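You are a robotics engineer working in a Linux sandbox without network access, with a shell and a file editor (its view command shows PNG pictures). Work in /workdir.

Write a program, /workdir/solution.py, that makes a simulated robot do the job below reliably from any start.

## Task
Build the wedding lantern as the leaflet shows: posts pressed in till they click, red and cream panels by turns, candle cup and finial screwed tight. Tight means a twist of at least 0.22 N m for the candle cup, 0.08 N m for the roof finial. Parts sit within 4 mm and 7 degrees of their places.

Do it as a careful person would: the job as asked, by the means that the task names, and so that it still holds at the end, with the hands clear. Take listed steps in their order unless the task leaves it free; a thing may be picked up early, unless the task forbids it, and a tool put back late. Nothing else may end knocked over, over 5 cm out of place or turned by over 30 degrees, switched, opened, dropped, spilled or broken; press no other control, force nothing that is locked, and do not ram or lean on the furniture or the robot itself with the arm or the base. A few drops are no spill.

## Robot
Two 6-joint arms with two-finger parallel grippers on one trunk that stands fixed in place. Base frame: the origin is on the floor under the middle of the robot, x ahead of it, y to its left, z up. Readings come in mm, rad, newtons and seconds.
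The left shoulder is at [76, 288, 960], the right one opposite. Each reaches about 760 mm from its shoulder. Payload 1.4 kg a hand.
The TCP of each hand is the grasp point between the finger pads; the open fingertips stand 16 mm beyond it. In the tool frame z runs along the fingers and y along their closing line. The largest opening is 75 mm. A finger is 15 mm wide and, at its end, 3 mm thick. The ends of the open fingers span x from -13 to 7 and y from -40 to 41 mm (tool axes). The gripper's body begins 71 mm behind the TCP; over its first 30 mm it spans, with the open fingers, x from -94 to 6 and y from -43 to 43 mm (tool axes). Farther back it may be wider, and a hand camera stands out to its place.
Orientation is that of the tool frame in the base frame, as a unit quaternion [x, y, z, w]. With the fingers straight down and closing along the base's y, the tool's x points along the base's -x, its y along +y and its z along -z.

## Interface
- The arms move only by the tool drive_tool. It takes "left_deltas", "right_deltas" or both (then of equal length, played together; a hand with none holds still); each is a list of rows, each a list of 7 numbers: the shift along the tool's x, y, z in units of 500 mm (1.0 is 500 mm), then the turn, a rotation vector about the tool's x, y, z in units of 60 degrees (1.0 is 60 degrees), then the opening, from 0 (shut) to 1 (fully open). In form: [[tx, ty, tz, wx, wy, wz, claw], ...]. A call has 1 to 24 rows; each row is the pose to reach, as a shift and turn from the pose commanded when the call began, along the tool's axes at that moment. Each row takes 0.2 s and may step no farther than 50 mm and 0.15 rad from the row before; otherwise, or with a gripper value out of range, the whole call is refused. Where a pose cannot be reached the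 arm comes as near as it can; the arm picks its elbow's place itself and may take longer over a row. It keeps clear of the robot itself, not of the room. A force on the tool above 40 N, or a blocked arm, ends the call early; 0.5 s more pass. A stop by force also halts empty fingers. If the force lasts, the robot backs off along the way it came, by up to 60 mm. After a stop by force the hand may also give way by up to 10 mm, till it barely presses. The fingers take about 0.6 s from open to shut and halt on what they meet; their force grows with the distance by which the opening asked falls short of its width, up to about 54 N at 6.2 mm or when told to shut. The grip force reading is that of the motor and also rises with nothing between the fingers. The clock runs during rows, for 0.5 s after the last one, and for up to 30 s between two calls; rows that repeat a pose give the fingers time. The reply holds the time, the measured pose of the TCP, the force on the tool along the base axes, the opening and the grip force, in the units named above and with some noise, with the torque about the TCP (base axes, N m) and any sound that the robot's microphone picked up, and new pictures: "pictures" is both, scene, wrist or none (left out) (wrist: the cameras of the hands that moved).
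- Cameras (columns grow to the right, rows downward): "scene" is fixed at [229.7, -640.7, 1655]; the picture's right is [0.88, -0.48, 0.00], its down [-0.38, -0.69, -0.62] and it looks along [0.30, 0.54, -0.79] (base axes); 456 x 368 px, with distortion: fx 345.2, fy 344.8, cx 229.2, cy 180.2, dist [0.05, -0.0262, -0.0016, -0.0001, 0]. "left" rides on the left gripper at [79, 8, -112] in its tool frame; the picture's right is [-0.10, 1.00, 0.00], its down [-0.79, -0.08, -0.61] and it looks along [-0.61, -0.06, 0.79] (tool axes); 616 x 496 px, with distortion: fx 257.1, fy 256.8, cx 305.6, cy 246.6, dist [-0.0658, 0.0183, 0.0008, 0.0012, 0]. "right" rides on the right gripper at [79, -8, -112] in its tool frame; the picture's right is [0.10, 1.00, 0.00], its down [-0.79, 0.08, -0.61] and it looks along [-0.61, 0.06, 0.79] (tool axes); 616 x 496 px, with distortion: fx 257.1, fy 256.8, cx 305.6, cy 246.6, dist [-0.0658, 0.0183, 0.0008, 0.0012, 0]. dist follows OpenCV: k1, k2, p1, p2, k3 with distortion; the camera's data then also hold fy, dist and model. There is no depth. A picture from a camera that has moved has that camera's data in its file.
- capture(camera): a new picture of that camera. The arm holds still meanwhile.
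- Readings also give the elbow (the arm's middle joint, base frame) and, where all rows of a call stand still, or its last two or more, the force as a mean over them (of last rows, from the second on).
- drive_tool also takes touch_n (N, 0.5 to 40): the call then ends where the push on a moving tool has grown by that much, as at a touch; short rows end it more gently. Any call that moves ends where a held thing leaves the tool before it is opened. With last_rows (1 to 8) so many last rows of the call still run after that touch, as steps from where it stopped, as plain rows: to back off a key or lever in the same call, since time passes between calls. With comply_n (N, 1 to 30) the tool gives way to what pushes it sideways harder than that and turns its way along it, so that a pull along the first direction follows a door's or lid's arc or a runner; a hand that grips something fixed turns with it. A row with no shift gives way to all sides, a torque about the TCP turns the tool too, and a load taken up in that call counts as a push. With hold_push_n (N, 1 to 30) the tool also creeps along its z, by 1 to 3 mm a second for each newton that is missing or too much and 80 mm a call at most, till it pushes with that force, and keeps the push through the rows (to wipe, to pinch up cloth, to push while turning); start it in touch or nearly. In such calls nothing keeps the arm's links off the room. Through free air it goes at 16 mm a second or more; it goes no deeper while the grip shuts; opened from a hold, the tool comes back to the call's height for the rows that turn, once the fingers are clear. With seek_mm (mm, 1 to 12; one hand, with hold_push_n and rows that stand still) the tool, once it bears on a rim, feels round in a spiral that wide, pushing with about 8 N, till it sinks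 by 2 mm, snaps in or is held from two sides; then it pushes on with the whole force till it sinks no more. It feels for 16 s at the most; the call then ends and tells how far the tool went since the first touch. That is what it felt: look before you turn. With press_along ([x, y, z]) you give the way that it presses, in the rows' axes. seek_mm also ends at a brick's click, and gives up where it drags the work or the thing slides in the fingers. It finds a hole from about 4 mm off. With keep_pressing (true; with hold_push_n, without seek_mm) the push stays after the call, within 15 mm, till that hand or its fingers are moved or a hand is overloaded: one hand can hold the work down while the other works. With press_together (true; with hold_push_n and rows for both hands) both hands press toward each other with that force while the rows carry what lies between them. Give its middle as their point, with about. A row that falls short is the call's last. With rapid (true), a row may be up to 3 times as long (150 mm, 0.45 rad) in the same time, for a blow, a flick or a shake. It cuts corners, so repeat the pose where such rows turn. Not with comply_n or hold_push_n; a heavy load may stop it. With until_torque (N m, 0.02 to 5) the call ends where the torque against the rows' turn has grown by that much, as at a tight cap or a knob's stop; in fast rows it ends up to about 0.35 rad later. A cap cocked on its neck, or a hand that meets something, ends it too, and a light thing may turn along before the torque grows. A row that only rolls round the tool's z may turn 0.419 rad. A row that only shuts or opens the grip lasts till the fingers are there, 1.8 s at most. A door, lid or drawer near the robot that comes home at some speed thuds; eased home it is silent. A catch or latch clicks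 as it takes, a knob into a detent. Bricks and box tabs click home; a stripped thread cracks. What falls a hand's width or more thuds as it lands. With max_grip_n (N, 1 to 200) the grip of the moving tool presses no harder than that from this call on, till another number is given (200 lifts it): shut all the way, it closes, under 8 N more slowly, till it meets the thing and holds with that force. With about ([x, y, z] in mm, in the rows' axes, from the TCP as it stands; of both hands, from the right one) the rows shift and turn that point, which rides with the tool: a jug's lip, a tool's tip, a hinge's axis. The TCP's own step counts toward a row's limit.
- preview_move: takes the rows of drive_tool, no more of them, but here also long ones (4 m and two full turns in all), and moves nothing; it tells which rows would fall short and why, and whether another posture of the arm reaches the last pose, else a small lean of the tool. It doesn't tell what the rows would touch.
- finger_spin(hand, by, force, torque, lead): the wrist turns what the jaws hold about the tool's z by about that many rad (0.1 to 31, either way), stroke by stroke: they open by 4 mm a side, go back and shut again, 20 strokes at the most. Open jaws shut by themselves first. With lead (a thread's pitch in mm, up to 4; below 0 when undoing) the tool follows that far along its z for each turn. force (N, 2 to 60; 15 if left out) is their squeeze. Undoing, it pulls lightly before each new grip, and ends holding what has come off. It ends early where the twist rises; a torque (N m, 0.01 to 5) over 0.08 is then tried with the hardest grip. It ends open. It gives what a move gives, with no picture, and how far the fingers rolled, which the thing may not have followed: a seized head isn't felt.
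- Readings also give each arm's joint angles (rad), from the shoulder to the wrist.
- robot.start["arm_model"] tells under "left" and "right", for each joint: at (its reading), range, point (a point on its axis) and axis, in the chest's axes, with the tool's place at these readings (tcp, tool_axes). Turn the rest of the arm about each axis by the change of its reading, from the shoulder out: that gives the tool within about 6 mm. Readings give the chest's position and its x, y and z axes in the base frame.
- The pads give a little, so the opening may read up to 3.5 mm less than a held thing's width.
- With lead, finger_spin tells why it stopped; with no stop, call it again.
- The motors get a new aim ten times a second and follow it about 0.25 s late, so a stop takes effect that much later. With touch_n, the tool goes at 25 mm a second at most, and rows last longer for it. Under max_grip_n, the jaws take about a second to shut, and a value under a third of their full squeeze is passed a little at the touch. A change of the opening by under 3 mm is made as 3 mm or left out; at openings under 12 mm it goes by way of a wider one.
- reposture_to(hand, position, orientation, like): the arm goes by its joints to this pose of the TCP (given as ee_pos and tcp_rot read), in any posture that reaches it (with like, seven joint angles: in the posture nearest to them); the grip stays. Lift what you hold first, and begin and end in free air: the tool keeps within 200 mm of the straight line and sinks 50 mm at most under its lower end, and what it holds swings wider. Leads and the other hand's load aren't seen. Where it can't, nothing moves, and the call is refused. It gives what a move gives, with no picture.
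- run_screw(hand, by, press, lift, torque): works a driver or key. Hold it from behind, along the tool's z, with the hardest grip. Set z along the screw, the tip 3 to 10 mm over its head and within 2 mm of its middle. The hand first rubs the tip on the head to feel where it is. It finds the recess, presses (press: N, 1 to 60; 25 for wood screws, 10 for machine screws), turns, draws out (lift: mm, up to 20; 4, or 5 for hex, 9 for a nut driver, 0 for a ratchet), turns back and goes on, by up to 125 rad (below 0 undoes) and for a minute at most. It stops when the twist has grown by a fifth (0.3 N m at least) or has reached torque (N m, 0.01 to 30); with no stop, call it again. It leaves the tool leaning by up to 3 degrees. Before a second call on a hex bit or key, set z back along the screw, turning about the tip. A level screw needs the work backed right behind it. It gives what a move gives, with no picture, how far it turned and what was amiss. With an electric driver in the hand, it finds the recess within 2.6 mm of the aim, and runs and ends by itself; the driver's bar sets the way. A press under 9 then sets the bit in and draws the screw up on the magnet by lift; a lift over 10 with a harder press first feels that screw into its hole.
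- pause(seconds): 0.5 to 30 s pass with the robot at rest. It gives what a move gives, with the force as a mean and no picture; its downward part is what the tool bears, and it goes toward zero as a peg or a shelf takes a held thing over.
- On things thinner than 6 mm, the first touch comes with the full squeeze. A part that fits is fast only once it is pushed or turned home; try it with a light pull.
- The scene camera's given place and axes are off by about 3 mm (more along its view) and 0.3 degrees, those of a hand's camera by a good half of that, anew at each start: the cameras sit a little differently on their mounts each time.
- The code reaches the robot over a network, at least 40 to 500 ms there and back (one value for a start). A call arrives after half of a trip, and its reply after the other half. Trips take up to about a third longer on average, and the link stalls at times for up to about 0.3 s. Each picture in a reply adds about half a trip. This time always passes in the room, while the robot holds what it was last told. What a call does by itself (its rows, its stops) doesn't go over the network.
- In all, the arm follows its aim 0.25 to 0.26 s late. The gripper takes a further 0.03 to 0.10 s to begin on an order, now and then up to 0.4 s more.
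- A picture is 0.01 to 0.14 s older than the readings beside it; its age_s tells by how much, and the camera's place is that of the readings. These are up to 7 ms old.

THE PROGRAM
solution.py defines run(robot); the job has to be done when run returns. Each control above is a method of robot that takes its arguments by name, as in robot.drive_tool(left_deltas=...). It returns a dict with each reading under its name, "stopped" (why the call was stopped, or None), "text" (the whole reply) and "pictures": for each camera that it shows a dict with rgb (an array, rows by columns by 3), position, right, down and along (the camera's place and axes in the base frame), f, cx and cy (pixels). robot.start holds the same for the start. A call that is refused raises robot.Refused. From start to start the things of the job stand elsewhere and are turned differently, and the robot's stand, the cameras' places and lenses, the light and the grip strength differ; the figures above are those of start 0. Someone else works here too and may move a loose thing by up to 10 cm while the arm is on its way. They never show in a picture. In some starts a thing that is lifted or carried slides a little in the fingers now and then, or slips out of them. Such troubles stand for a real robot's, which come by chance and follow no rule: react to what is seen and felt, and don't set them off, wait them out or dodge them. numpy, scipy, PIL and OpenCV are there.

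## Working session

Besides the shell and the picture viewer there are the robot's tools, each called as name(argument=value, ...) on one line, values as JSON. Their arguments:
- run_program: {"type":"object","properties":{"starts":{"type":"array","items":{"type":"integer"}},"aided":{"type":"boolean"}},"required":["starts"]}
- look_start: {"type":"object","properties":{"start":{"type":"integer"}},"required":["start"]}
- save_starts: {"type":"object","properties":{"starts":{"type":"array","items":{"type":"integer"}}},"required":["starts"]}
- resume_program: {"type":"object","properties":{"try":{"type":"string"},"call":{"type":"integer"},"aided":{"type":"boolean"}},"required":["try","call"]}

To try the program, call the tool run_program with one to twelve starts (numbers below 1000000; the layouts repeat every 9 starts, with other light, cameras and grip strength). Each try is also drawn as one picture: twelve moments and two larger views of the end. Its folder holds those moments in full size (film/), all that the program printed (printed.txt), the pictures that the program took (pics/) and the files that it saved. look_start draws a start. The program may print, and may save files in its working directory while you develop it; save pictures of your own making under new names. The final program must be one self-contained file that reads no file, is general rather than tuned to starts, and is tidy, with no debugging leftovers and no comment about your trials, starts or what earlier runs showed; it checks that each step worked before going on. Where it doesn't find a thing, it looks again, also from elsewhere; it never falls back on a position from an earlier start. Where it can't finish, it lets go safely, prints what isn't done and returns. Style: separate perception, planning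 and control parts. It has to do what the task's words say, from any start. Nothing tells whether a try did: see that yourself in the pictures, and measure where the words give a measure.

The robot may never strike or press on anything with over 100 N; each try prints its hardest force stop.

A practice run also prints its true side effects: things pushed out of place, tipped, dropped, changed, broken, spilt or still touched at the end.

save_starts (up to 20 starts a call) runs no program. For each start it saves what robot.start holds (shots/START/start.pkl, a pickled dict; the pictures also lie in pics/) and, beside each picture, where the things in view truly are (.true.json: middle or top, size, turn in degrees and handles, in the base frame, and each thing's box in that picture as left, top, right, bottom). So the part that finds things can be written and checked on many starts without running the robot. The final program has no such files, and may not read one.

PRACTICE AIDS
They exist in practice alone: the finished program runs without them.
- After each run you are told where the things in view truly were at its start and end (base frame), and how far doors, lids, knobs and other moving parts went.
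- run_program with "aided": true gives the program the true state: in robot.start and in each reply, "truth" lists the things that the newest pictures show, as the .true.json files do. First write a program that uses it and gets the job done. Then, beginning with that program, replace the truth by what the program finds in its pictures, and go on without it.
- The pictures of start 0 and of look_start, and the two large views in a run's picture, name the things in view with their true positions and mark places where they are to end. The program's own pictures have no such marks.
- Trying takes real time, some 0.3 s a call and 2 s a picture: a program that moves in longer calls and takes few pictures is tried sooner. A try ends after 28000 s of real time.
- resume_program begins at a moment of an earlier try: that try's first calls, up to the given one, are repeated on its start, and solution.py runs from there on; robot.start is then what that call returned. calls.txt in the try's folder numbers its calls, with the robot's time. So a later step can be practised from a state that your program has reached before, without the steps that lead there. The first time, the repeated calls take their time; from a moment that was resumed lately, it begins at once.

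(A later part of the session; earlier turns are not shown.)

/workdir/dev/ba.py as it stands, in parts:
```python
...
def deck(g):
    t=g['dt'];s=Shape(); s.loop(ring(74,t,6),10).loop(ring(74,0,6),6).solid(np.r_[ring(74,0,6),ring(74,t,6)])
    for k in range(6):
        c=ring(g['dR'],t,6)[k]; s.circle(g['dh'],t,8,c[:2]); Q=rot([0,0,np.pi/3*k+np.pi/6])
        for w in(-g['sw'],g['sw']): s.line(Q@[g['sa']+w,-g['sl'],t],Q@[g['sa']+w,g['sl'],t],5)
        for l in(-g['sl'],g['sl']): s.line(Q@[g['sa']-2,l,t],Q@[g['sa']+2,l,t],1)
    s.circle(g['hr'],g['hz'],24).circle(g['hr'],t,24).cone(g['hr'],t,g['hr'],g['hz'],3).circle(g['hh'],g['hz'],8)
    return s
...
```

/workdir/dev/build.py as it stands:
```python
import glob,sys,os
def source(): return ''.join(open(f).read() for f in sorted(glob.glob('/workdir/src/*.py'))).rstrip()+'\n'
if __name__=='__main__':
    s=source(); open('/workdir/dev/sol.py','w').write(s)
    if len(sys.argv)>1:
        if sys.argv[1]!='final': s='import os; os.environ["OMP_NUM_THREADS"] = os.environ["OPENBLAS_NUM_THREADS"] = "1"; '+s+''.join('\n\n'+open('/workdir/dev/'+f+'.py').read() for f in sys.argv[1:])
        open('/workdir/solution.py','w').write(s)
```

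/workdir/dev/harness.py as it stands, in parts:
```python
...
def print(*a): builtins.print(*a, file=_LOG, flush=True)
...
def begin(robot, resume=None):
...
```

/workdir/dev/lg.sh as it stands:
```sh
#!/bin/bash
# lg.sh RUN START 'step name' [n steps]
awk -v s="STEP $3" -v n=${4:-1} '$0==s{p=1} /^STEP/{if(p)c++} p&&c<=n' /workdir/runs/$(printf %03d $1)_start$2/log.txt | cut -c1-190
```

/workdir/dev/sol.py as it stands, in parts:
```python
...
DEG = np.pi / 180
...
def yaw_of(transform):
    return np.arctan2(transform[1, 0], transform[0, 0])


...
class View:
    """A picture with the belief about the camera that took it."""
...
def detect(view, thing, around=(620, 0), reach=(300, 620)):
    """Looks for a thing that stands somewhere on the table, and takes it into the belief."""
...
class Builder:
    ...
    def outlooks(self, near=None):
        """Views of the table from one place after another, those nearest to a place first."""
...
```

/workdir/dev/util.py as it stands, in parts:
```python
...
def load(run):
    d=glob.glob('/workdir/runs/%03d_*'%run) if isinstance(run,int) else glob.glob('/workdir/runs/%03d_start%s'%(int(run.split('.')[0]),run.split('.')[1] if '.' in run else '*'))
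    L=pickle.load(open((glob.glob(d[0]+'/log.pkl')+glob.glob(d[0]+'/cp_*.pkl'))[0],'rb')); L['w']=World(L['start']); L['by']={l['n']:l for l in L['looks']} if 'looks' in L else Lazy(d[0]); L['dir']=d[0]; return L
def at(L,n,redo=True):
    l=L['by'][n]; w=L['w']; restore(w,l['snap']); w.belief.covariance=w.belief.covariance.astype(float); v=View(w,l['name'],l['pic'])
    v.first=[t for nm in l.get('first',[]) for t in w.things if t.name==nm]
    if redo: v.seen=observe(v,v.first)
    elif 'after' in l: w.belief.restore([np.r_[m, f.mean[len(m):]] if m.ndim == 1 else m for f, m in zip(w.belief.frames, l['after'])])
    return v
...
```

View /workdir/view/b.png

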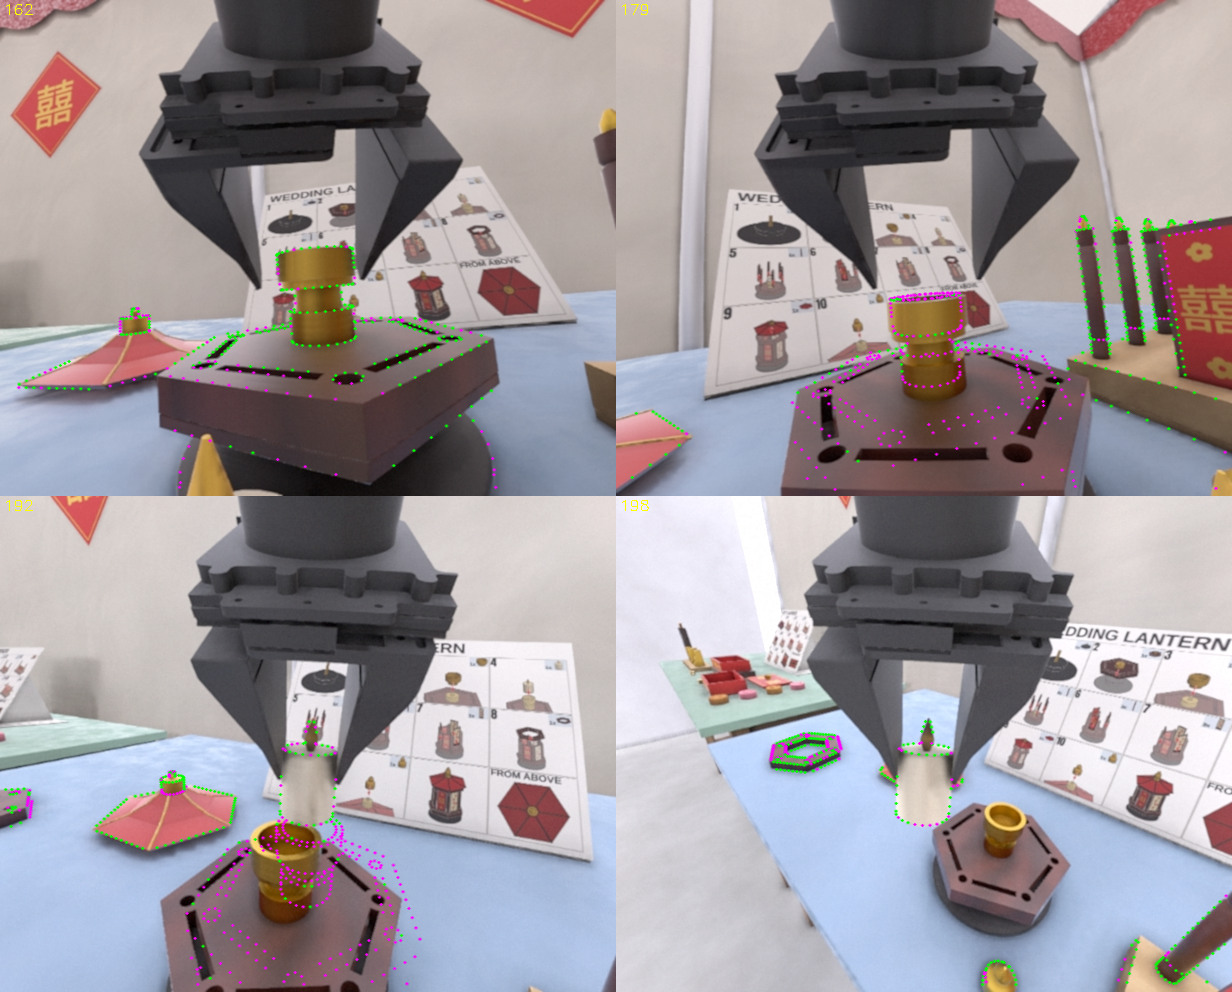

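View /workdir/view/a.png

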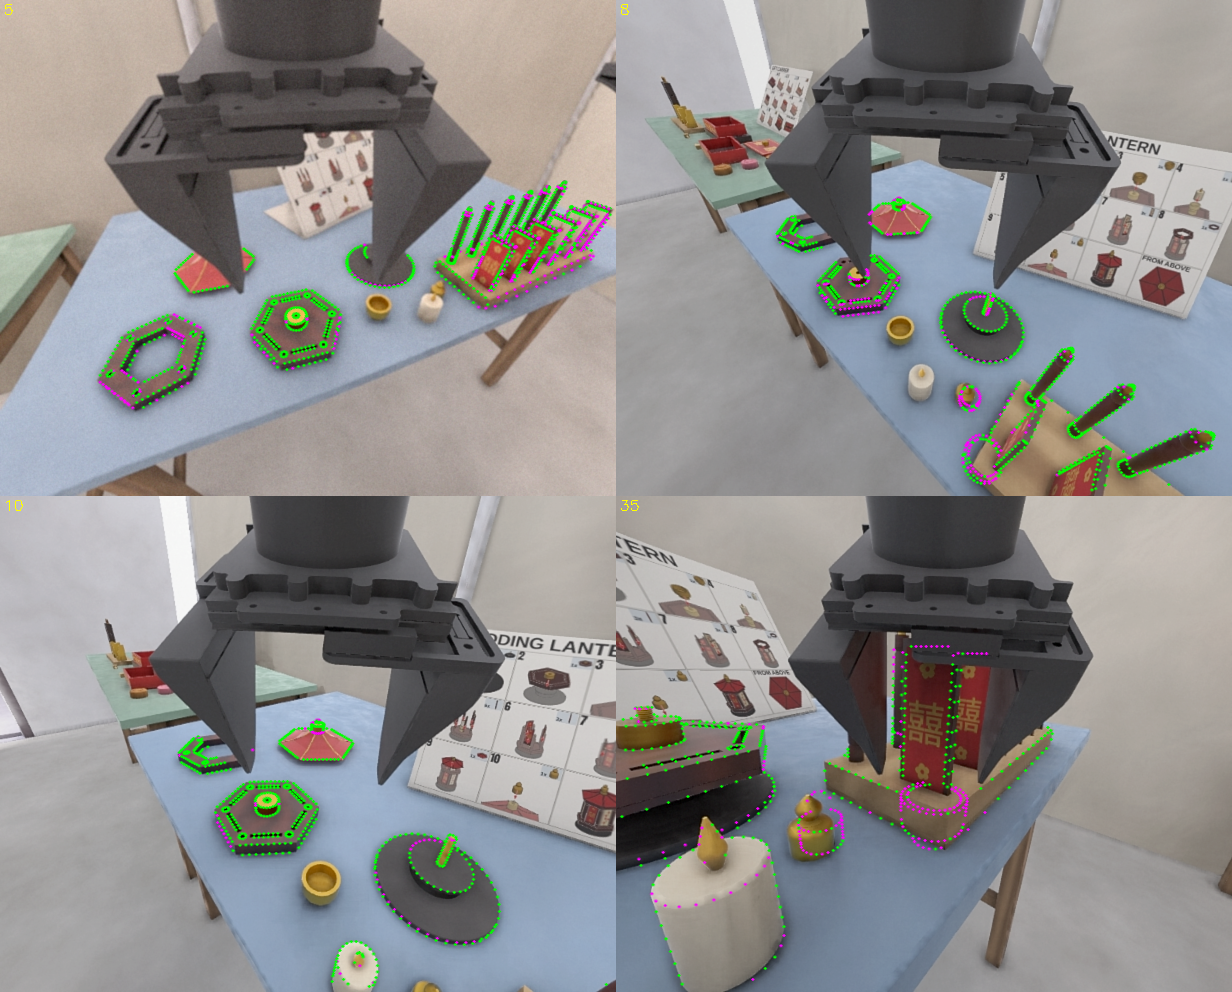

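```bash
cd /workdir/dev; export OMP_NUM_THREADS=1; cat > t16.py <<'EOF'
from util import *
import sys
L=load(sys.argv[1]); w=L['w']
for n in L['by']:
    if int(sys.argv[2])<=n<=int(sys.argv[3]):
        l=L['by'][n]; v=at(L,n,False); a=w.arms[l['name']]
        tr=[(t['centre'],t['yaw'],t['tilt']) for t in l['truth'] if 'deck' in t['name']]
        print(n,l['name'],tr,w.deck.place,round(yaw_of(w.deck.pose)/DEG,1),'q',np.round(a.angles/DEG),'off',a.mean[:6]/DEG,'dr',a.mean[12:18]/DEG,'base',a.mean[18:21])
EOF
python3 t16.py 25.10 40 185 | sed 's/  */ /g'; ./lg.sh 25 10 'the candle cup' | grep -v twist | head -40
```

```text
43 right [([619.0, -74.0, 787.0], -93.0, 0)] [618.75 -72.16 769.62] 27.2 q [ 40. 43. 95. 7. 108. 24.] off [ 0.78 -1.07 0.98 -1.09 1.15 0.03] dr [ 0.01 0.01 0.07 0.05 0.05 -0.04] base [-0.86 0.47 0. ]
45 right [([619.0, -74.0, 787.0], -93.0, 0)] [618.81 -72.17 769.62] 27.3 q [ 40. 47. 95. 3. 108. 24.] off [ 0.82 -0.85 0.78 -1.02 1.16 0.04] dr [ 0.01 0.04 0.06 -0.04 0.04 -0.01] base [-0.99 0.32 -0.01]
50 right [([619.0, -74.0, 786.0], -93.0, 0)] [618.7 -71.82 769.62] 27.3 q [22. 54. 62. 27. 91. 5.] off [ 0.69 0.31 0. -0.89 0.92 -0.17] dr [ 0.03 -0.04 0.1 0.13 -0.15 -0.01] base [-1.43 0.4 -0.01]
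52 right [([619.0, -74.0, 786.0], -93.0, 0)] [619.13 -72.21 769.62] 27.3 q [22. 53. 61. 27. 91. 5.] off [ 0.66 0.29 -0.13 -0.82 1.03 -0.46] dr [-0. 0.02 0.09 0.06 -0.06 -0.07] base [-1.62 0.91 0.01]
54 right [([619.0, -74.0, 786.0], -93.0, 0)] [619.2 -72.27 769.62] 27.3 q [22. 54. 61. 27. 91. 5.] off [ 0.65 0.29 -0.13 -0.82 1.04 -0.48] dr [-0.01 0.01 0.09 0.07 -0.05 -0.12] base [-1.63 0.93 -0. ]
56 right [([619.0, -74.0, 786.0], -93.0, 0)] [619.22 -72.28 769.62] 27.3 q [22. 54. 62. 24. 92. 5.] off [ 0.65 0.29 -0.13 -0.81 1.03 -0.48] dr [ 0.01 -0.05 0.03 0.13 -0.06 -0.15] base [-1.63 0.92 -0. ]
60 right [([619.0, -74.0, 786.0], -93.0, 0)] [619.06 -72.16 769.61] 27.3 q [ 26. 60. 43. 44. 113. 33.] off [ 0.67 0.27 -0.15 -0.84 0.98 -0.51] dr [ 0. 0.02 0.05 0.04 -0.17 -0.11] base [-1.43 -0.17 -0.21]
65 left [([619.0, -74.0, 786.0], -93.0, 0)] [618.69 -72.58 769.57] 27.4 q [35. 55. 70. -8. 91. 1.] off [-1.18 0.47 -1.03 3.33 -1.17 -0.16] dr [ 0.01 -0.05 0.1 0.1 -0.14 -0.1 ] base [ 2.34 -0.38 -0.01]
67 left [([619.0, -74.0, 786.0], -93.0, 0)] [618.8 -72.81 769.57] 27.4 q [ 35. 57. 71. -12. 92. 1.] off [-1.16 0.51 -0.98 3.29 -1.17 -0.14] dr [ 0.02 -0.05 0.1 0.08 -0.2 -0.05] base [ 2.34 -0.34 0.12]
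74 left [([619.0, -74.0, 786.0], -93.0, 0)] [618.39 -72.81 769.57] 27.6 q [ 43. 71. 41. 15. 132. 30.] off [-1.15 0.54 -0.91 3.29 -1.12 -0.13] dr [ 0.01 -0.01 -0.02 -0.08 0.01 -0.08] base [ 3.44 -0.78 -0.85]
80 left [([618.0, -74.0, 786.0], -94.0, 0)] [618.43 -73.27 769.57] 26.5 q [ 43. 70. 44. 13. 132. 30.] off [-1.14 0.54 -0.91 3.28 -1.09 -0.11] dr [-0. -0.01 -0.02 -0.09 0.11 0.05] base [ 4.21 -1.99 -1.49]
86 left [([614.0, -74.0, 786.0], -96.0, 0)] [618.36 -74.89 769.57] 25.1 q [ 43. 69. 45. 13. 131. 30.] off [-1.16 0.57 -0.97 3.31 -1.03 -0.09] dr [-0.04 -0. -0.01 0.01 0.43 0.22] base [ 5.75 -6.28 -1.22]
92 left [([610.0, -74.0, 786.0], -99.0, 0)] [617.74 -78.49 769.56] 22.3 q [ 43. 68. 48. 11. 131. 30.] off [-1.14 0.6 -1.09 3.34 -1.02 -0.06] dr [-0.09 0.02 -0.01 0.17 0.53 0.5 ] base [ 7.82 -8.54 -0.81]
98 left [([603.0, -71.0, 786.0], -104.0, 0)] [611.92 -86.35 769.55] 17.6 q [ 44. 66. 51. 11. 131. 30.] off [-1.07 0.84 -1.16 3.37 -1.1 0.05] dr [-0.11 0.19 -0.23 -0.29 0.55 0.28] base [ 9.79 -9.78 -1.21]
104 left [([598.0, -71.0, 786.0], -107.0, 0)] [609.67 -93. 769.55] 13.7 q [ 44. 65. 54. 9. 131. 30.] off [-1.01 1.03 -1.31 3.46 -1.21 0.05] dr [-0.13 0.31 -0.4 -0.59 0.03 -0.21] base [11.31 -9.33 -1.62]
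108 left [([595.0, -70.0, 786.0], -110.0, 0)] [608.59 -95.63 769.54] 10.2 q [ 44. 64. 55. 10. 133. 31.] off [-0.99 1.06 -1.36 3.48 -1.25 0.05] dr [-0.49 0.83 -1.48 -0.34 -0.81 -1.17] base [11.59 -9.08 -1.37]
112 left [([594.0, -70.0, 786.0], -110.0, 0)] [606.72 -97.83 769.54] 9.6 q [ 45. 64. 56. 10. 133. 32.] off [-0.98 1.21 -1.46 3.49 -1.3 0.05] dr [-0.46 0.59 -0.98 -0.55 -0.6 -0.98] base [11.73 -9.12 -1.4 ]
116 left [([594.0, -70.0, 786.0], -110.0, 0)] [605.63 -98.82 769.53] 9.7 q [ 45. 64. 57. 9. 133. 32.] off [-0.97 1.28 -1.53 3.52 -1.34 0.04] dr [-0.39 0.43 -0.69 -0.49 -0.49 -0.73] base [11.88 -9.15 -1.39]
120 left [([594.0, -70.0, 786.0], -110.0, 0)] [595.73 -98.82 769.5 ] 10.8 q [ 45. 64. 56. 10. 133. 32.] off [-0.97 1.32 -1.4 3.46 -1.43 0.2 ] dr [-0.38 0.23 -0.4 0.11 0.31 0.29] base [ 9.66 -7.71 -0.9 ]
141 left [([592.0, -69.0, 786.0], -112.0, 0)] [593.33 -99.62 769.49] 9.5 q [ 44. 63. 58. 8. 132. 31.] off [-0.95 1.33 -1.4 3.46 -1.42 0.26] dr [-0.12 0.16 -0.25 0.02 0.19 0.29] base [ 9.81 -6.58 -1.02]
162 left [([591.0, -69.0, 786.0], -113.0, 0)] [ 590.56 -100.25 769.48] 8.3 q [ 44. 63. 59. 7. 132. 31.] off [-0.95 1.36 -1.42 3.48 -1.43 0.3 ] dr [-0.11 0.2 -0.31 -0.03 0.24 0.22] base [10.02 -5.45 -1.18]
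179 left [([588.0, -55.0, 786.0], -134.0, 0)] [ 586.81 -103.36 769.5 ] 7.8 q [ 35. 50. 81. -13. 92. 1.] off [-0.91 0.83 -1.04 3.15 -1.73 0.54] dr [ 0.07 -0.38 0.44 0.43 -0.07 0.12] base [ 6.75 -1.63 -2.02]
184 right [([588.0, -55.0, 786.0], -134.0, 0)] [ 586.79 -103.24 769.5 ] 7.8 q [ 27. 36. 106. 0. 81. -9.] off [ 0.36 -0.16 0.8 -1.16 1.11 -1.02] dr [ 0.02 -0.05 -0.07 -0.08 -0.07 -0.13] base [-4.24 -1.28 0.83]
STEP the candle cup
  look #43 right candle cup True n100 a0.97 d[2.9 1.6 1.2] seen 6 missed [] 0.2s
  look #45 right candle cup True n102 a0.96 d[ 0.  -0.5  0.5] seen 5 missed [] 0.2s
  look #50 right seen 2 missed [] 0.2s
     slip? [(np.float64(0.55), 84)] [13.5 -0.0 24.5 | 12.2 -139.6 -4.4]
     held [24.6 -0.9 36.4 | 11.3 -139.5 -5.6] 37.4
  look #52 right deck True n206 a0.99 d[-0.7  1.4  0.7] candle cup True n96 a0.84 d[ 0. -0. -0.] seen 3 missed [] 0.2s
     miss 2.14 [-3.1 0.6 3.8 | -0.2 0.5 -19.7] slack 0.17
  look #54 right deck True n207 a0.99 d[-0.   0.2 -0.1] candle cup True n95 a0.87 d[ 0.1  0.  -0. ] seen 3 missed [] 0.2s
     miss 0.79 [-1.5 0.3 -0.4 | -0.4 0.6 -19.6] slack 0.15
  look #56 right deck True n199 a0.99 d[-0.1 -0.3 -0.9] candle cup True n96 a0.88 d[-0.3  0.  -0.1] seen 3 missed [] 0.2s
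     offset [0.5 0.4 4.9 | -0.1 0.2 -19.7] [1.  0.1 6. ]
  look #60 right deck True n161 a0.96 d[0.4 0.  0.8] seen 3 missed [] 0.2s
   stroke left 80 60
  look #65 left candle cup True n104 a0.87 d[1.8 0.1 0.6] seen 7 missed [] 0.2s
  look #67 left candle cup True n56 a0.91 d[0.3 0.4 0.1] seen 8 missed [] 0.2s
   height 4.86 [618.8 -72.8 769.6 | 0.1 0.1 27.4]
  look #74 left deck True n217 a0.85 d[-1.3  1.1  0.2] candle cup True n60 a0.85 d[-1.3  1.1 -0.1] seen 3 missed [] 0.2s
   height 4.48 [618.4 -72.8 769.6 | 0.0 0.1 27.6]
  look #80 left deck True n217 a0.91 d[-2.   0.4  0. ] candle cup True n73 a0.93 d[-1.9  0.3 -0.5] seen 3 missed [] 0.2s
   height 3.94 [618.4 -73.3 769.6 | 0.0 0.1 26.5]
  look #86 left deck True n216 a0.91 d[-4.5 -0.  -0.8] candle cup True n58 a0.86 d[-4.4  0.  -1.3] seen 3 missed [] 0.2s
   height 3.42 [618.4 -74.9 769.6 | 0.0 0.1 25.1]
  look #92 left deck True n213 a0.92 d[-5.9 -3.4 -0.1] candle cup True n59 a0.91 d[-5.8 -3.4 -0.6] seen 3 missed [] 0.2s
   height 2.88 [617.7 -78.5 769.6 | 0.0 0.1 22.3]
  look #98 left deck True n214 a0.70 d[-8.7 -1.9 -0.5] candle cup True n59 a0.83 d[-8.4 -1.9 -0.9] seen 3 missed [] 0.2s
   height 2.43 [611.9 -86.3 769.6 | 0.1 0.0 17.6]
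  look #104 left deck True n211 a0.72 d[-8.7 -3.2 -0.6] candle cup True n60 a0.83 d[-8.5 -3.3 -1.1] seen 2 missed ['roof'] 0.2s
   height 1.96 [609.7 -93.0 769.5 | 0.1 0.0 13.7]
  look #108 left deck True n206 a0.85 d[-7.5 -1.7 -1.3] candle cup True n57 a0.85 d[-7.4 -1.6 -1.6] seen 2 missed ['roof'] 0.2s
   height 1.65 [608.6 -95.6 769.5 | 0.1 0.0 10.2]
  look #112 left deck True n207 a0.81 d[-5.3 -0.1 -2.4] candle cup True n56 a0.93 d[-5.2 -0.1 -2.7] seen 2 missed ['roof'] 0.2s
   height 1.36 [606.7 -97.8 769.5 | 0.1 0.0 9.6]
  look #116 left deck True n208 a0.89 d[-3.6 -0.1 -1.5] candle cup True n60 a0.86 d[-3.7 -0.1 -1.8] seen 2 missed ['roof'] 0.2s
   height 1.02 [605.6 -98.8 769.5 | 0.1 0.0 9.7]
  look #120 left deck True n207 a0.86 d[-3.2 -0.9 -1.4] candle cup True n56 a0.89 d[-3.1 -1.  -1.7] seen 3 missed [] 0.2s
   height 0.74 [595.7 -98.8 769.5 | 0.1 0.0 10.8]
  look #141 left deck True n208 a0.81 d[-5.5 -4.  -0.3] candle cup True n56 a0.91 d[-5.3 -4.1 -0.6] seen 3 missed [] 0.2s
   height 0.45 [593.3 -99.6 769.5 | 0.1 0.0 9.5]
  look #162 left deck True n207 a0.78 d[-6.  -4.1 -0.4] candle cup True n48 a0.89 d[-5.9 -4.2 -0.7] seen 3 missed [] 0.2s
```

```bash
cd /workdir/dev; cp x.py x_full.py; cat > x.py <<'EOF'
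def script(robot):
    b = begin(robot); w = b.world
    view = View(w, "scene", robot.start["pictures"]["scene"])
    for thing in w.loose:
        if thing.shape.radius > 50: detect(view, thing)
    for view in b.outlooks():
        pass
EOF
python3 build.py harness x
```

```text
(no output)
```

run_program(starts=[13,14,18,19,20,21,22,23,24,25,26,27], aided=true)

```text
start 13: the program ran to its end; ended at 61 s after 23 calls; force stops 0; side effects: none; picture: runs/026_start13/film.png
truly, at the start (base frame, mm): lantern deck middle [506.0, 119.0, 756.0], turned -87.0 degrees; battery candle middle [453.0, -72.0, 768.0], turned -114.0 degrees; wedding panel middle [482.0, -224.0, 803.0], turned -111.0 degrees; blossom panel middle [424.0, -375.0, 803.0], turned -111.0 degrees; wedding panel middle [462.0, -275.0, 803.0], turned -111.0 degrees; blossom panel middle [404.0, -426.0, 803.0], turned -111.0 degrees; wedding panel middle [443.0, -325.0, 803.0], turned -111.0 degrees; blossom panel middle [385.0, -476.0, 803.0], turned -111.0 degrees; lantern crown middle [546.0, 323.0, 748.0], turned -112.0 degrees; lantern roof middle [722.0, 147.0, 772.0], turned -76.0 degrees; candle cup middle [461.0, -2.0, 754.0], turned -83.0 degrees; lantern post middle [548.0, -250.0, 818.0], turned -111.0 degrees; lantern post middle [529.0, -300.0, 818.0], turned -111.0 degrees; lantern post middle [509.0, -350.0, 818.0], turned -111.0 degrees; lantern post middle [490.0, -401.0, 818.0], turned -111.0 degrees; lantern post middle [471.0, -451.0, 818.0], turned -111.0 degrees
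truly, at the end (base frame, mm): lantern deck middle [506.0, 119.0, 756.0], turned -87.0 degrees; battery candle middle [453.0, -72.0, 768.0], turned -114.0 degrees; wedding panel middle [482.0, -224.0, 803.0], turned -111.0 degrees; blossom panel middle [424.0, -375.0, 803.0], turned -111.0 degrees; wedding panel middle [462.0, -275.0, 803.0], turned -111.0 degrees; blossom panel middle [404.0, -426.0, 803.0], turned -111.0 degrees; wedding panel middle [443.0, -325.0, 803.0], turned -111.0 degrees; blossom panel middle [385.0, -476.0, 803.0], turned -111.0 degrees; lantern crown middle [546.0, 323.0, 748.0], turned -112.0 degrees; lantern roof middle [722.0, 147.0, 772.0], turned -76.0 degrees; candle cup middle [461.0, -2.0, 754.0], turned -83.0 degrees; lantern post middle [548.0, -250.0, 818.0], turned -111.0 degrees; lantern post middle [529.0, -300.0, 818.0], turned -111.0 degrees; lantern post middle [509.0, -350.0, 818.0], turned -111.0 degrees; lantern post middle [490.0, -401.0, 818.0], turned -111.0 degrees; lantern post middle [471.0, -451.0, 818.0], turned -111.0 degrees

start 14: the program ran to its end; ended at 60 s after 23 calls; force stops 0; side effects: none; picture: runs/026_start14/film.png
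truly, at the start (base frame, mm): lantern deck middle [565.0, 73.0, 756.0], turned -109.0 degrees; battery candle middle [462.0, -116.0, 768.0], turned -118.0 degrees; wedding panel middle [441.0, -232.0, 803.0], turned -101.0 degrees; blossom panel middle [410.0, -391.0, 803.0], turned -101.0 degrees; wedding panel middle [431.0, -285.0, 803.0], turned -101.0 degrees; blossom panel middle [400.0, -444.0, 803.0], turned -101.0 degrees; wedding panel middle [420.0, -338.0, 803.0], turned -101.0 degrees; blossom panel middle [389.0, -497.0, 803.0], turned -101.0 degrees; lantern crown middle [635.0, 277.0, 748.0], turned -89.0 degrees; lantern roof middle [792.0, 138.0, 772.0], turned -109.0 degrees; candle cup middle [513.0, -51.0, 754.0], turned -86.0 degrees; lantern post middle [511.0, -245.0, 818.0], turned -101.0 degrees; lantern post middle [500.0, -298.0, 818.0], turned -101.0 degrees; lantern post middle [490.0, -351.0, 818.0], turned -101.0 degrees; lantern post middle [480.0, -404.0, 818.0], turned -101.0 degrees; lantern post middle [469.0, -457.0, 818.0], turned -101.0 degrees
truly, at the end (base frame, mm): lantern deck middle [565.0, 73.0, 756.0], turned -109.0 degrees; battery candle middle [462.0, -116.0, 768.0], turned -118.0 degrees; wedding panel middle [441.0, -232.0, 803.0], turned -101.0 degrees; blossom panel middle [410.0, -391.0, 803.0], turned -101.0 degrees; wedding panel middle [431.0, -285.0, 803.0], turned -101.0 degrees; blossom panel middle [400.0, -444.0, 803.0], turned -101.0 degrees; wedding panel middle [420.0, -338.0, 803.0], turned -101.0 degrees; blossom panel middle [389.0, -497.0, 803.0], turned -101.0 degrees; lantern crown middle [635.0, 277.0, 748.0], turned -89.0 degrees; lantern roof middle [792.0, 138.0, 772.0], turned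 -109.0 degrees; candle cup middle [513.0, -51.0, 754.0], turned -86.0 degrees; lantern post middle [511.0, -245.0, 818.0], turned -101.0 degrees; lantern post middle [500.0, -298.0, 818.0], turned -101.0 degrees; lantern post middle [490.0, -351.0, 818.0], turned -101.0 degrees; lantern post middle [480.0, -404.0, 818.0], turned -101.0 degrees; lantern post middle [469.0, -457.0, 818.0], turned -101.0 degrees

start 18: the program ran to its end; ended at 56 s after 23 calls; force stops 0; side effects: none; picture: runs/026_start18/film.png
truly, at the start (base frame, mm): lantern deck middle [533.0, 154.0, 756.0], turned -98.0 degrees; battery candle middle [460.0, -56.0, 768.0], turned -119.0 degrees; wedding panel middle [477.0, -225.0, 803.0], turned -90.0 degrees; blossom panel middle [476.0, -387.0, 803.0], turned -90.0 degrees; wedding panel middle [477.0, -279.0, 803.0], turned -90.0 degrees; blossom panel middle [476.0, -441.0, 803.0], turned -90.0 degrees; wedding panel middle [476.0, -333.0, 803.0], turned -90.0 degrees; blossom panel middle [475.0, -495.0, 803.0], turned -90.0 degrees; lantern crown middle [661.0, 361.0, 748.0], turned -98.0 degrees; lantern roof middle [696.0, 180.0, 772.0], turned -96.0 degrees; candle cup middle [493.0, 36.0, 754.0], turned -108.0 degrees; lantern post middle [548.0, -226.0, 818.0], turned -90.0 degrees; lantern post middle [548.0, -280.0, 818.0], turned -90.0 degrees; lantern post middle [547.0, -334.0, 818.0], turned -90.0 degrees; lantern post middle [547.0, -388.0, 818.0], turned -90.0 degrees; lantern post middle [547.0, -442.0, 818.0], turned -90.0 degrees
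truly, at the end (base frame, mm): lantern deck middle [533.0, 154.0, 756.0], turned -98.0 degrees; battery candle middle [460.0, -56.0, 768.0], turned -119.0 degrees; wedding panel middle [477.0, -225.0, 803.0], turned -90.0 degrees; blossom panel middle [476.0, -387.0, 803.0], turned -90.0 degrees; wedding panel middle [477.0, -279.0, 803.0], turned -90.0 degrees; blossom panel middle [476.0, -441.0, 803.0], turned -90.0 degrees; wedding panel middle [476.0, -333.0, 803.0], turned -90.0 degrees; blossom panel middle [475.0, -495.0, 803.0], turned -90.0 degrees; lantern crown middle [661.0, 361.0, 748.0], turned -98.0 degrees; lantern roof middle [696.0, 180.0, 772.0], turned -96.0 degrees; candle cup middle [493.0, 36.0, 754.0], turned -108.0 degrees; lantern post middle [548.0, -226.0, 818.0], turned -90.0 degrees; lantern post middle [548.0, -280.0, 818.0], turned -90.0 degrees; lantern post middle [547.0, -334.0, 818.0], turned -90.0 degrees; lantern post middle [547.0, -388.0, 818.0], turned -90.0 degrees; lantern post middle [547.0, -442.0, 818.0], turned -90.0 degrees

start 19: the program ran to its end; ended at 55 s after 23 calls; force stops 0; side effects: none; picture: runs/026_start19/film.png
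truly, at the start (base frame, mm): lantern deck middle [561.0, 153.0, 756.0], turned -98.0 degrees; battery candle middle [491.0, -55.0, 768.0], turned -98.0 degrees; wedding panel middle [497.0, -194.0, 803.0], turned -103.0 degrees; blossom panel middle [461.0, -351.0, 803.0], turned -103.0 degrees; wedding panel middle [485.0, -246.0, 803.0], turned -103.0 degrees; blossom panel middle [449.0, -404.0, 803.0], turned -103.0 degrees; wedding panel middle [473.0, -299.0, 803.0], turned -103.0 degrees; blossom panel middle [436.0, -457.0, 803.0], turned -103.0 degrees; lantern crown middle [623.0, 361.0, 748.0], turned -122.0 degrees; lantern roof middle [719.0, 133.0, 772.0], turned -97.0 degrees; candle cup middle [482.0, 8.0, 754.0], turned -101.0 degrees; lantern post middle [567.0, -210.0, 818.0], turned -103.0 degrees; lantern post middle [554.0, -262.0, 818.0], turned -103.0 degrees; lantern post middle [542.0, -315.0, 818.0], turned -103.0 degrees; lantern post middle [530.0, -367.0, 818.0], turned -103.0 degrees; lantern post middle [518.0, -420.0, 818.0], turned -103.0 degrees
truly, at the end (base frame, mm): lantern deck middle [561.0, 153.0, 756.0], turned -98.0 degrees; battery candle middle [491.0, -55.0, 768.0], turned -98.0 degrees; wedding panel middle [497.0, -194.0, 803.0], turned -103.0 degrees; blossom panel middle [461.0, -351.0, 803.0], turned -103.0 degrees; wedding panel middle [485.0, -246.0, 803.0], turned -103.0 degrees; blossom panel middle [449.0, -404.0, 803.0], turned -103.0 degrees; wedding panel middle [473.0, -299.0, 803.0], turned -103.0 degrees; blossom panel middle [436.0, -457.0, 803.0], turned -103.0 degrees; lantern crown middle [623.0, 361.0, 748.0], turned -122.0 degrees; lantern roof middle [719.0, 133.0, 772.0], turned -97.0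 degrees; candle cup middle [482.0, 8.0, 754.0], turned -101.0 degrees; lantern post middle [567.0, -210.0, 818.0], turned -103.0 degrees; lantern post middle [554.0, -262.0, 818.0], turned -103.0 degrees; lantern post middle [542.0, -315.0, 818.0], turned -103.0 degrees; lantern post middle [530.0, -367.0, 818.0], turned -103.0 degrees; lantern post middle [518.0, -420.0, 818.0], turned -103.0 degrees

start 20: the program ran to its end; ended at 55 s after 23 calls; force stops 0; side effects: none; picture: runs/026_start20/film.png
truly, at the start (base frame, mm): lantern deck middle [486.0, 120.0, 756.0], turned -97.0 degrees; battery candle middle [584.0, 36.0, 768.0], turned -113.0 degrees; wedding panel middle [440.0, -194.0, 803.0], turned -91.0 degrees; blossom panel middle [439.0, -356.0, 803.0], turned -91.0 degrees; wedding panel middle [440.0, -248.0, 803.0], turned -91.0 degrees; blossom panel middle [438.0, -410.0, 803.0], turned -91.0 degrees; wedding panel middle [439.0, -302.0, 803.0], turned -91.0 degrees; blossom panel middle [438.0, -464.0, 803.0], turned -91.0 degrees; lantern crown middle [528.0, 313.0, 748.0], turned -109.0 degrees; lantern roof middle [686.0, 192.0, 772.0], turned -99.0 degrees; candle cup middle [424.0, 10.0, 754.0], turned -104.0 degrees; lantern post middle [511.0, -194.0, 818.0], turned -91.0 degrees; lantern post middle [511.0, -248.0, 818.0], turned -91.0 degrees; lantern post middle [510.0, -302.0, 818.0], turned -91.0 degrees; lantern post middle [510.0, -356.0, 818.0], turned -91.0 degrees; lantern post middle [509.0, -410.0, 818.0], turned -91.0 degrees
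truly, at the end (base frame, mm): lantern deck middle [486.0, 120.0, 756.0], turned -97.0 degrees; battery candle middle [584.0, 36.0, 768.0], turned -113.0 degrees; wedding panel middle [440.0, -194.0, 803.0], turned -91.0 degrees; blossom panel middle [439.0, -356.0, 803.0], turned -91.0 degrees; wedding panel middle [440.0, -248.0, 803.0], turned -91.0 degrees; blossom panel middle [438.0, -410.0, 803.0], turned -91.0 degrees; wedding panel middle [439.0, -302.0, 803.0], turned -91.0 degrees; blossom panel middle [438.0, -464.0, 803.0], turned -91.0 degrees; lantern crown middle [528.0, 313.0, 748.0], turned -109.0 degrees; lantern roof middle [686.0, 192.0, 772.0], turned -99.0 degrees; candle cup middle [424.0, 10.0, 754.0], turned -104.0 degrees; lantern post middle [511.0, -194.0, 818.0], turned -91.0 degrees; lantern post middle [511.0, -248.0, 818.0], turned -91.0 degrees; lantern post middle [510.0, -302.0, 818.0], turned -91.0 degrees; lantern post middle [510.0, -356.0, 818.0], turned -91.0 degrees; lantern post middle [509.0, -410.0, 818.0], turned -91.0 degrees

start 21: the program ran to its end; ended at 68 s after 23 calls; force stops 0; side effects: none; picture: runs/026_start21/film.png
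truly, at the start (base frame, mm): lantern deck middle [499.0, 120.0, 756.0], turned -108.0 degrees; battery candle middle [461.0, -57.0, 768.0], turned -100.0 degrees; wedding panel middle [548.0, -308.0, 803.0], turned -122.0 degrees; blossom panel middle [463.0, -446.0, 803.0], turned -122.0 degrees; wedding panel middle [520.0, -354.0, 803.0], turned -122.0 degrees; blossom panel middle [435.0, -492.0, 803.0], turned -122.0 degrees; wedding panel middle [491.0, -400.0, 803.0], turned -122.0 degrees; blossom panel middle [406.0, -538.0, 803.0], turned -122.0 degrees; lantern crown middle [535.0, 305.0, 748.0], turned -93.0 degrees; lantern roof middle [685.0, 157.0, 772.0], turned -100.0 degrees; candle cup middle [465.0, -1.0, 754.0], turned -86.0 degrees; lantern post middle [609.0, -345.0, 818.0], turned -122.0 degrees; lantern post middle [580.0, -391.0, 818.0], turned -122.0 degrees; lantern post middle [552.0, -437.0, 818.0], turned -122.0 degrees; lantern post middle [523.0, -483.0, 818.0], turned -122.0 degrees; lantern post middle [495.0, -529.0, 818.0], turned -122.0 degrees
truly, at the end (base frame, mm): lantern deck middle [499.0, 120.0, 756.0], turned -108.0 degrees; battery candle middle [461.0, -57.0, 768.0], turned -100.0 degrees; wedding panel middle [548.0, -308.0, 803.0], turned -122.0 degrees; blossom panel middle [463.0, -446.0, 803.0], turned -122.0 degrees; wedding panel middle [520.0, -354.0, 803.0], turned -122.0 degrees; blossom panel middle [435.0, -492.0, 803.0], turned -122.0 degrees; wedding panel middle [491.0, -400.0, 803.0], turned -122.0 degrees; blossom panel middle [406.0, -538.0, 803.0], turned -122.0 degrees; lantern roof middle [685.0, 157.0, 772.0], turned -100.0 degrees; candle cup middle [465.0, -1.0, 754.0], turned -86.0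 degrees; lantern post middle [609.0, -345.0, 818.0], turned -122.0 degrees; lantern post middle [580.0, -391.0, 818.0], turned -122.0 degrees; lantern post middle [552.0, -437.0, 818.0], turned -122.0 degrees; lantern post middle [523.0, -483.0, 818.0], turned -122.0 degrees; lantern post middle [495.0, -529.0, 818.0], turned -122.0 degrees; lantern post middle [466.0, -575.0, 818.0], turned -122.0 degrees

start 22: the program ran to its end; ended at 59 s after 23 calls; force stops 0; side effects: none; picture: runs/026_start22/film.png
truly, at the start (base frame, mm): lantern deck middle [506.0, 119.0, 756.0], turned -87.0 degrees; battery candle middle [453.0, -72.0, 768.0], turned -114.0 degrees; wedding panel middle [482.0, -224.0, 803.0], turned -111.0 degrees; blossom panel middle [424.0, -375.0, 803.0], turned -111.0 degrees; wedding panel middle [462.0, -275.0, 803.0], turned -111.0 degrees; blossom panel middle [404.0, -426.0, 803.0], turned -111.0 degrees; wedding panel middle [443.0, -325.0, 803.0], turned -111.0 degrees; blossom panel middle [385.0, -476.0, 803.0], turned -111.0 degrees; lantern crown middle [546.0, 323.0, 748.0], turned -112.0 degrees; lantern roof middle [722.0, 147.0, 772.0], turned -76.0 degrees; candle cup middle [461.0, -2.0, 754.0], turned -83.0 degrees; lantern post middle [548.0, -250.0, 818.0], turned -111.0 degrees; lantern post middle [529.0, -300.0, 818.0], turned -111.0 degrees; lantern post middle [509.0, -350.0, 818.0], turned -111.0 degrees; lantern post middle [490.0, -401.0, 818.0], turned -111.0 degrees; lantern post middle [471.0, -451.0, 818.0], turned -111.0 degrees
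truly, at the end (base frame, mm): lantern deck middle [506.0, 119.0, 756.0], turned -87.0 degrees; battery candle middle [453.0, -72.0, 768.0], turned -114.0 degrees; wedding panel middle [482.0, -224.0, 803.0], turned -111.0 degrees; blossom panel middle [424.0, -375.0, 803.0], turned -111.0 degrees; wedding panel middle [462.0, -275.0, 803.0], turned -111.0 degrees; blossom panel middle [404.0, -426.0, 803.0], turned -111.0 degrees; wedding panel middle [443.0, -325.0, 803.0], turned -111.0 degrees; blossom panel middle [385.0, -476.0, 803.0], turned -111.0 degrees; lantern crown middle [546.0, 323.0, 748.0], turned -112.0 degrees; lantern roof middle [722.0, 147.0, 772.0], turned -76.0 degrees; candle cup middle [461.0, -2.0, 754.0], turned -83.0 degrees; lantern post middle [548.0, -250.0, 818.0], turned -111.0 degrees; lantern post middle [529.0, -300.0, 818.0], turned -111.0 degrees; lantern post middle [509.0, -350.0, 818.0], turned -111.0 degrees; lantern post middle [490.0, -401.0, 818.0], turned -111.0 degrees; lantern post middle [471.0, -451.0, 818.0], turned -111.0 degrees

start 23: the program ran to its end; ended at 56 s after 23 calls; force stops 0; side effects: none; picture: runs/026_start23/film.png
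truly, at the start (base frame, mm): lantern deck middle [565.0, 73.0, 756.0], turned -109.0 degrees; battery candle middle [462.0, -116.0, 768.0], turned -118.0 degrees; wedding panel middle [441.0, -232.0, 803.0], turned -101.0 degrees; blossom panel middle [410.0, -391.0, 803.0], turned -101.0 degrees; wedding panel middle [431.0, -285.0, 803.0], turned -101.0 degrees; blossom panel middle [400.0, -444.0, 803.0], turned -101.0 degrees; wedding panel middle [420.0, -338.0, 803.0], turned -101.0 degrees; blossom panel middle [389.0, -497.0, 803.0], turned -101.0 degrees; lantern crown middle [635.0, 277.0, 748.0], turned -89.0 degrees; lantern roof middle [792.0, 138.0, 772.0], turned -109.0 degrees; candle cup middle [513.0, -51.0, 754.0], turned -86.0 degrees; lantern post middle [511.0, -245.0, 818.0], turned -101.0 degrees; lantern post middle [500.0, -298.0, 818.0], turned -101.0 degrees; lantern post middle [490.0, -351.0, 818.0], turned -101.0 degrees; lantern post middle [480.0, -404.0, 818.0], turned -101.0 degrees; lantern post middle [469.0, -457.0, 818.0], turned -101.0 degrees
truly, at the end (base frame, mm): lantern deck middle [565.0, 73.0, 756.0], turned -109.0 degrees; battery candle middle [462.0, -116.0, 768.0], turned -118.0 degrees; wedding panel middle [441.0, -232.0, 803.0], turned -101.0 degrees; blossom panel middle [410.0, -391.0, 803.0], turned -101.0 degrees; wedding panel middle [431.0, -285.0, 803.0], turned -101.0 degrees; blossom panel middle [400.0, -444.0, 803.0], turned -101.0 degrees; wedding panel middle [420.0, -338.0, 803.0], turned -101.0 degrees; blossom panel middle [389.0, -497.0, 803.0], turned -101.0 degrees; lantern crown middle [635.0, 277.0, 748.0], turned -89.0 degrees; lantern roof middle [792.0, 138.0, 772.0], turned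 -109.0 degrees; candle cup middle [513.0, -51.0, 754.0], turned -86.0 degrees; lantern post middle [511.0, -245.0, 818.0], turned -101.0 degrees; lantern post middle [500.0, -298.0, 818.0], turned -101.0 degrees; lantern post middle [490.0, -351.0, 818.0], turned -101.0 degrees; lantern post middle [480.0, -404.0, 818.0], turned -101.0 degrees; lantern post middle [469.0, -457.0, 818.0], turned -101.0 degrees

start 24: the program ran to its end; ended at 56 s after 23 calls; force stops 0; side effects: none; picture: runs/026_start24/film.png
truly, at the start (base frame, mm): lantern deck middle [530.0, 160.0, 756.0], turned -100.0 degrees; battery candle middle [463.0, -132.0, 768.0], turned -93.0 degrees; wedding panel middle [467.0, -233.0, 803.0], turned -100.0 degrees; blossom panel middle [439.0, -393.0, 803.0], turned -100.0 degrees; wedding panel middle [457.0, -287.0, 803.0], turned -100.0 degrees; blossom panel middle [430.0, -446.0, 803.0], turned -100.0 degrees; wedding panel middle [448.0, -340.0, 803.0], turned -100.0 degrees; blossom panel middle [420.0, -499.0, 803.0], turned -100.0 degrees; lantern crown middle [551.0, 350.0, 748.0], turned -101.0 degrees; lantern roof middle [714.0, 213.0, 772.0], turned -92.0 degrees; candle cup middle [491.0, 22.0, 754.0], turned -110.0 degrees; lantern post middle [537.0, -246.0, 818.0], turned -100.0 degrees; lantern post middle [527.0, -299.0, 818.0], turned -100.0 degrees; lantern post middle [518.0, -352.0, 818.0], turned -100.0 degrees; lantern post middle [509.0, -405.0, 818.0], turned -100.0 degrees; lantern post middle [500.0, -459.0, 818.0], turned -100.0 degrees
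truly, at the end (base frame, mm): lantern deck middle [530.0, 160.0, 756.0], turned -100.0 degrees; battery candle middle [463.0, -132.0, 768.0], turned -93.0 degrees; wedding panel middle [467.0, -233.0, 803.0], turned -100.0 degrees; blossom panel middle [439.0, -393.0, 803.0], turned -100.0 degrees; wedding panel middle [457.0, -287.0, 803.0], turned -100.0 degrees; blossom panel middle [430.0, -446.0, 803.0], turned -100.0 degrees; wedding panel middle [448.0, -340.0, 803.0], turned -100.0 degrees; blossom panel middle [420.0, -499.0, 803.0], turned -100.0 degrees; lantern crown middle [551.0, 350.0, 748.0], turned -101.0 degrees; lantern roof middle [714.0, 213.0, 772.0], turned -92.0 degrees; candle cup middle [491.0, 22.0, 754.0], turned -110.0 degrees; lantern post middle [537.0, -246.0, 818.0], turned -100.0 degrees; lantern post middle [527.0, -299.0, 818.0], turned -100.0 degrees; lantern post middle [518.0, -352.0, 818.0], turned -100.0 degrees; lantern post middle [509.0, -405.0, 818.0], turned -100.0 degrees; lantern post middle [500.0, -459.0, 818.0], turned -100.0 degrees

start 25: the program ran to its end; ended at 60 s after 23 calls; force stops 0; side effects: none; picture: runs/026_start25/film.png
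truly, at the start (base frame, mm): lantern deck middle [505.0, 165.0, 756.0], turned -95.0 degrees; battery candle middle [466.0, -32.0, 768.0], turned -92.0 degrees; wedding panel middle [530.0, -177.0, 803.0], turned -116.0 degrees; blossom panel middle [459.0, -322.0, 803.0], turned -116.0 degrees; wedding panel middle [506.0, -225.0, 803.0], turned -116.0 degrees; blossom panel middle [436.0, -371.0, 803.0], turned -116.0 degrees; wedding panel middle [483.0, -274.0, 803.0], turned -116.0 degrees; blossom panel middle [412.0, -420.0, 803.0], turned -116.0 degrees; lantern crown middle [513.0, 353.0, 748.0], turned -99.0 degrees; lantern roof middle [685.0, 207.0, 772.0], turned -94.0 degrees; candle cup middle [464.0, 31.0, 754.0], turned -70.0 degrees; lantern post middle [594.0, -208.0, 818.0], turned -116.0 degrees; lantern post middle [570.0, -256.0, 818.0], turned -116.0 degrees; lantern post middle [547.0, -305.0, 818.0], turned -116.0 degrees; lantern post middle [523.0, -353.0, 818.0], turned -116.0 degrees; lantern post middle [500.0, -402.0, 818.0], turned -116.0 degrees
truly, at the end (base frame, mm): lantern deck middle [505.0, 165.0, 756.0], turned -95.0 degrees; battery candle middle [466.0, -32.0, 768.0], turned -92.0 degrees; wedding panel middle [530.0, -177.0, 803.0], turned -116.0 degrees; blossom panel middle [459.0, -322.0, 803.0], turned -116.0 degrees; wedding panel middle [506.0, -225.0, 803.0], turned -116.0 degrees; blossom panel middle [436.0, -371.0, 803.0], turned -116.0 degrees; wedding panel middle [483.0, -274.0, 803.0], turned -116.0 degrees; blossom panel middle [412.0, -420.0, 803.0], turned -116.0 degrees; lantern crown middle [513.0, 353.0, 748.0], turned -99.0 degrees; lantern roof middle [685.0, 207.0, 772.0], turned -94.0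 degrees; candle cup middle [464.0, 31.0, 754.0], turned -70.0 degrees; lantern post middle [594.0, -208.0, 818.0], turned -116.0 degrees; lantern post middle [570.0, -256.0, 818.0], turned -116.0 degrees; lantern post middle [547.0, -305.0, 818.0], turned -116.0 degrees; lantern post middle [523.0, -353.0, 818.0], turned -116.0 degrees; lantern post middle [500.0, -402.0, 818.0], turned -116.0 degrees

start 26: the program ran to its end; ended at 54 s after 23 calls; force stops 0; side effects: none; picture: runs/026_start26/film.png
truly, at the start (base frame, mm): lantern deck middle [491.0, 201.0, 756.0], turned -94.0 degrees; battery candle middle [461.0, -7.0, 768.0], turned -109.0 degrees; wedding panel middle [502.0, -159.0, 803.0], turned -93.0 degrees; blossom panel middle [492.0, -321.0, 803.0], turned -93.0 degrees; wedding panel middle [498.0, -213.0, 803.0], turned -93.0 degrees; blossom panel middle [489.0, -375.0, 803.0], turned -93.0 degrees; wedding panel middle [495.0, -267.0, 803.0], turned -93.0 degrees; blossom panel middle [485.0, -429.0, 803.0], turned -93.0 degrees; lantern crown middle [529.0, 404.0, 748.0], turned -90.0 degrees; lantern roof middle [742.0, 285.0, 772.0], turned -64.0 degrees; candle cup middle [476.0, 74.0, 754.0], turned -81.0 degrees; lantern post middle [572.0, -163.0, 818.0], turned -93.0 degrees; lantern post middle [569.0, -217.0, 818.0], turned -93.0 degrees; lantern post middle [566.0, -271.0, 818.0], turned -93.0 degrees; lantern post middle [563.0, -325.0, 818.0], turned -93.0 degrees; lantern post middle [560.0, -379.0, 818.0], turned -93.0 degrees
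truly, at the end (base frame, mm): lantern deck middle [491.0, 201.0, 756.0], turned -94.0 degrees; battery candle middle [461.0, -7.0, 768.0], turned -109.0 degrees; wedding panel middle [502.0, -159.0, 803.0], turned -93.0 degrees; blossom panel middle [492.0, -321.0, 803.0], turned -93.0 degrees; wedding panel middle [498.0, -213.0, 803.0], turned -93.0 degrees; blossom panel middle [489.0, -375.0, 803.0], turned -93.0 degrees; wedding panel middle [495.0, -267.0, 803.0], turned -93.0 degrees; blossom panel middle [485.0, -429.0, 803.0], turned -93.0 degrees; lantern crown middle [529.0, 404.0, 748.0], turned -90.0 degrees; lantern roof middle [742.0, 285.0, 772.0], turned -64.0 degrees; candle cup middle [476.0, 74.0, 754.0], turned -81.0 degrees; lantern post middle [572.0, -163.0, 818.0], turned -93.0 degrees; lantern post middle [569.0, -217.0, 818.0], turned -93.0 degrees; lantern post middle [566.0, -271.0, 818.0], turned -93.0 degrees; lantern post middle [563.0, -325.0, 818.0], turned -93.0 degrees; lantern post middle [560.0, -379.0, 818.0], turned -93.0 degrees

start 27: the program ran to its end; ended at 63 s after 23 calls; force stops 0; side effects: none; picture: runs/026_start27/film.png
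truly, at the start (base frame, mm): lantern deck middle [533.0, 154.0, 756.0], turned -98.0 degrees; battery candle middle [460.0, -56.0, 768.0], turned -119.0 degrees; wedding panel middle [477.0, -225.0, 803.0], turned -90.0 degrees; blossom panel middle [476.0, -387.0, 803.0], turned -90.0 degrees; wedding panel middle [477.0, -279.0, 803.0], turned -90.0 degrees; blossom panel middle [476.0, -441.0, 803.0], turned -90.0 degrees; wedding panel middle [476.0, -333.0, 803.0], turned -90.0 degrees; blossom panel middle [475.0, -495.0, 803.0], turned -90.0 degrees; lantern crown middle [661.0, 361.0, 748.0], turned -98.0 degrees; lantern roof middle [696.0, 180.0, 772.0], turned -96.0 degrees; candle cup middle [493.0, 36.0, 754.0], turned -108.0 degrees; lantern post middle [548.0, -226.0, 818.0], turned -90.0 degrees; lantern post middle [548.0, -280.0, 818.0], turned -90.0 degrees; lantern post middle [547.0, -334.0, 818.0], turned -90.0 degrees; lantern post middle [547.0, -388.0, 818.0], turned -90.0 degrees; lantern post middle [547.0, -442.0, 818.0], turned -90.0 degrees
truly, at the end (base frame, mm): lantern deck middle [533.0, 154.0, 756.0], turned -98.0 degrees; battery candle middle [460.0, -56.0, 768.0], turned -119.0 degrees; wedding panel middle [477.0, -225.0, 803.0], turned -90.0 degrees; blossom panel middle [476.0, -387.0, 803.0], turned -90.0 degrees; wedding panel middle [477.0, -279.0, 803.0], turned -90.0 degrees; blossom panel middle [476.0, -441.0, 803.0], turned -90.0 degrees; wedding panel middle [476.0, -333.0, 803.0], turned -90.0 degrees; blossom panel middle [475.0, -495.0, 803.0], turned -90.0 degrees; lantern crown middle [661.0, 361.0, 748.0], turned -98.0 degrees; lantern roof middle [696.0, 180.0, 772.0], turned -96.0 degrees; candle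 cup middle [493.0, 36.0, 754.0], turned -108.0 degrees; lantern post middle [548.0, -226.0, 818.0], turned -90.0 degrees; lantern post middle [548.0, -280.0, 818.0], turned -90.0 degrees; lantern post middle [547.0, -334.0, 818.0], turned -90.0 degrees; lantern post middle [547.0, -388.0, 818.0], turned -90.0 degrees; lantern post middle [547.0, -442.0, 818.0], turned -90.0 degrees
```

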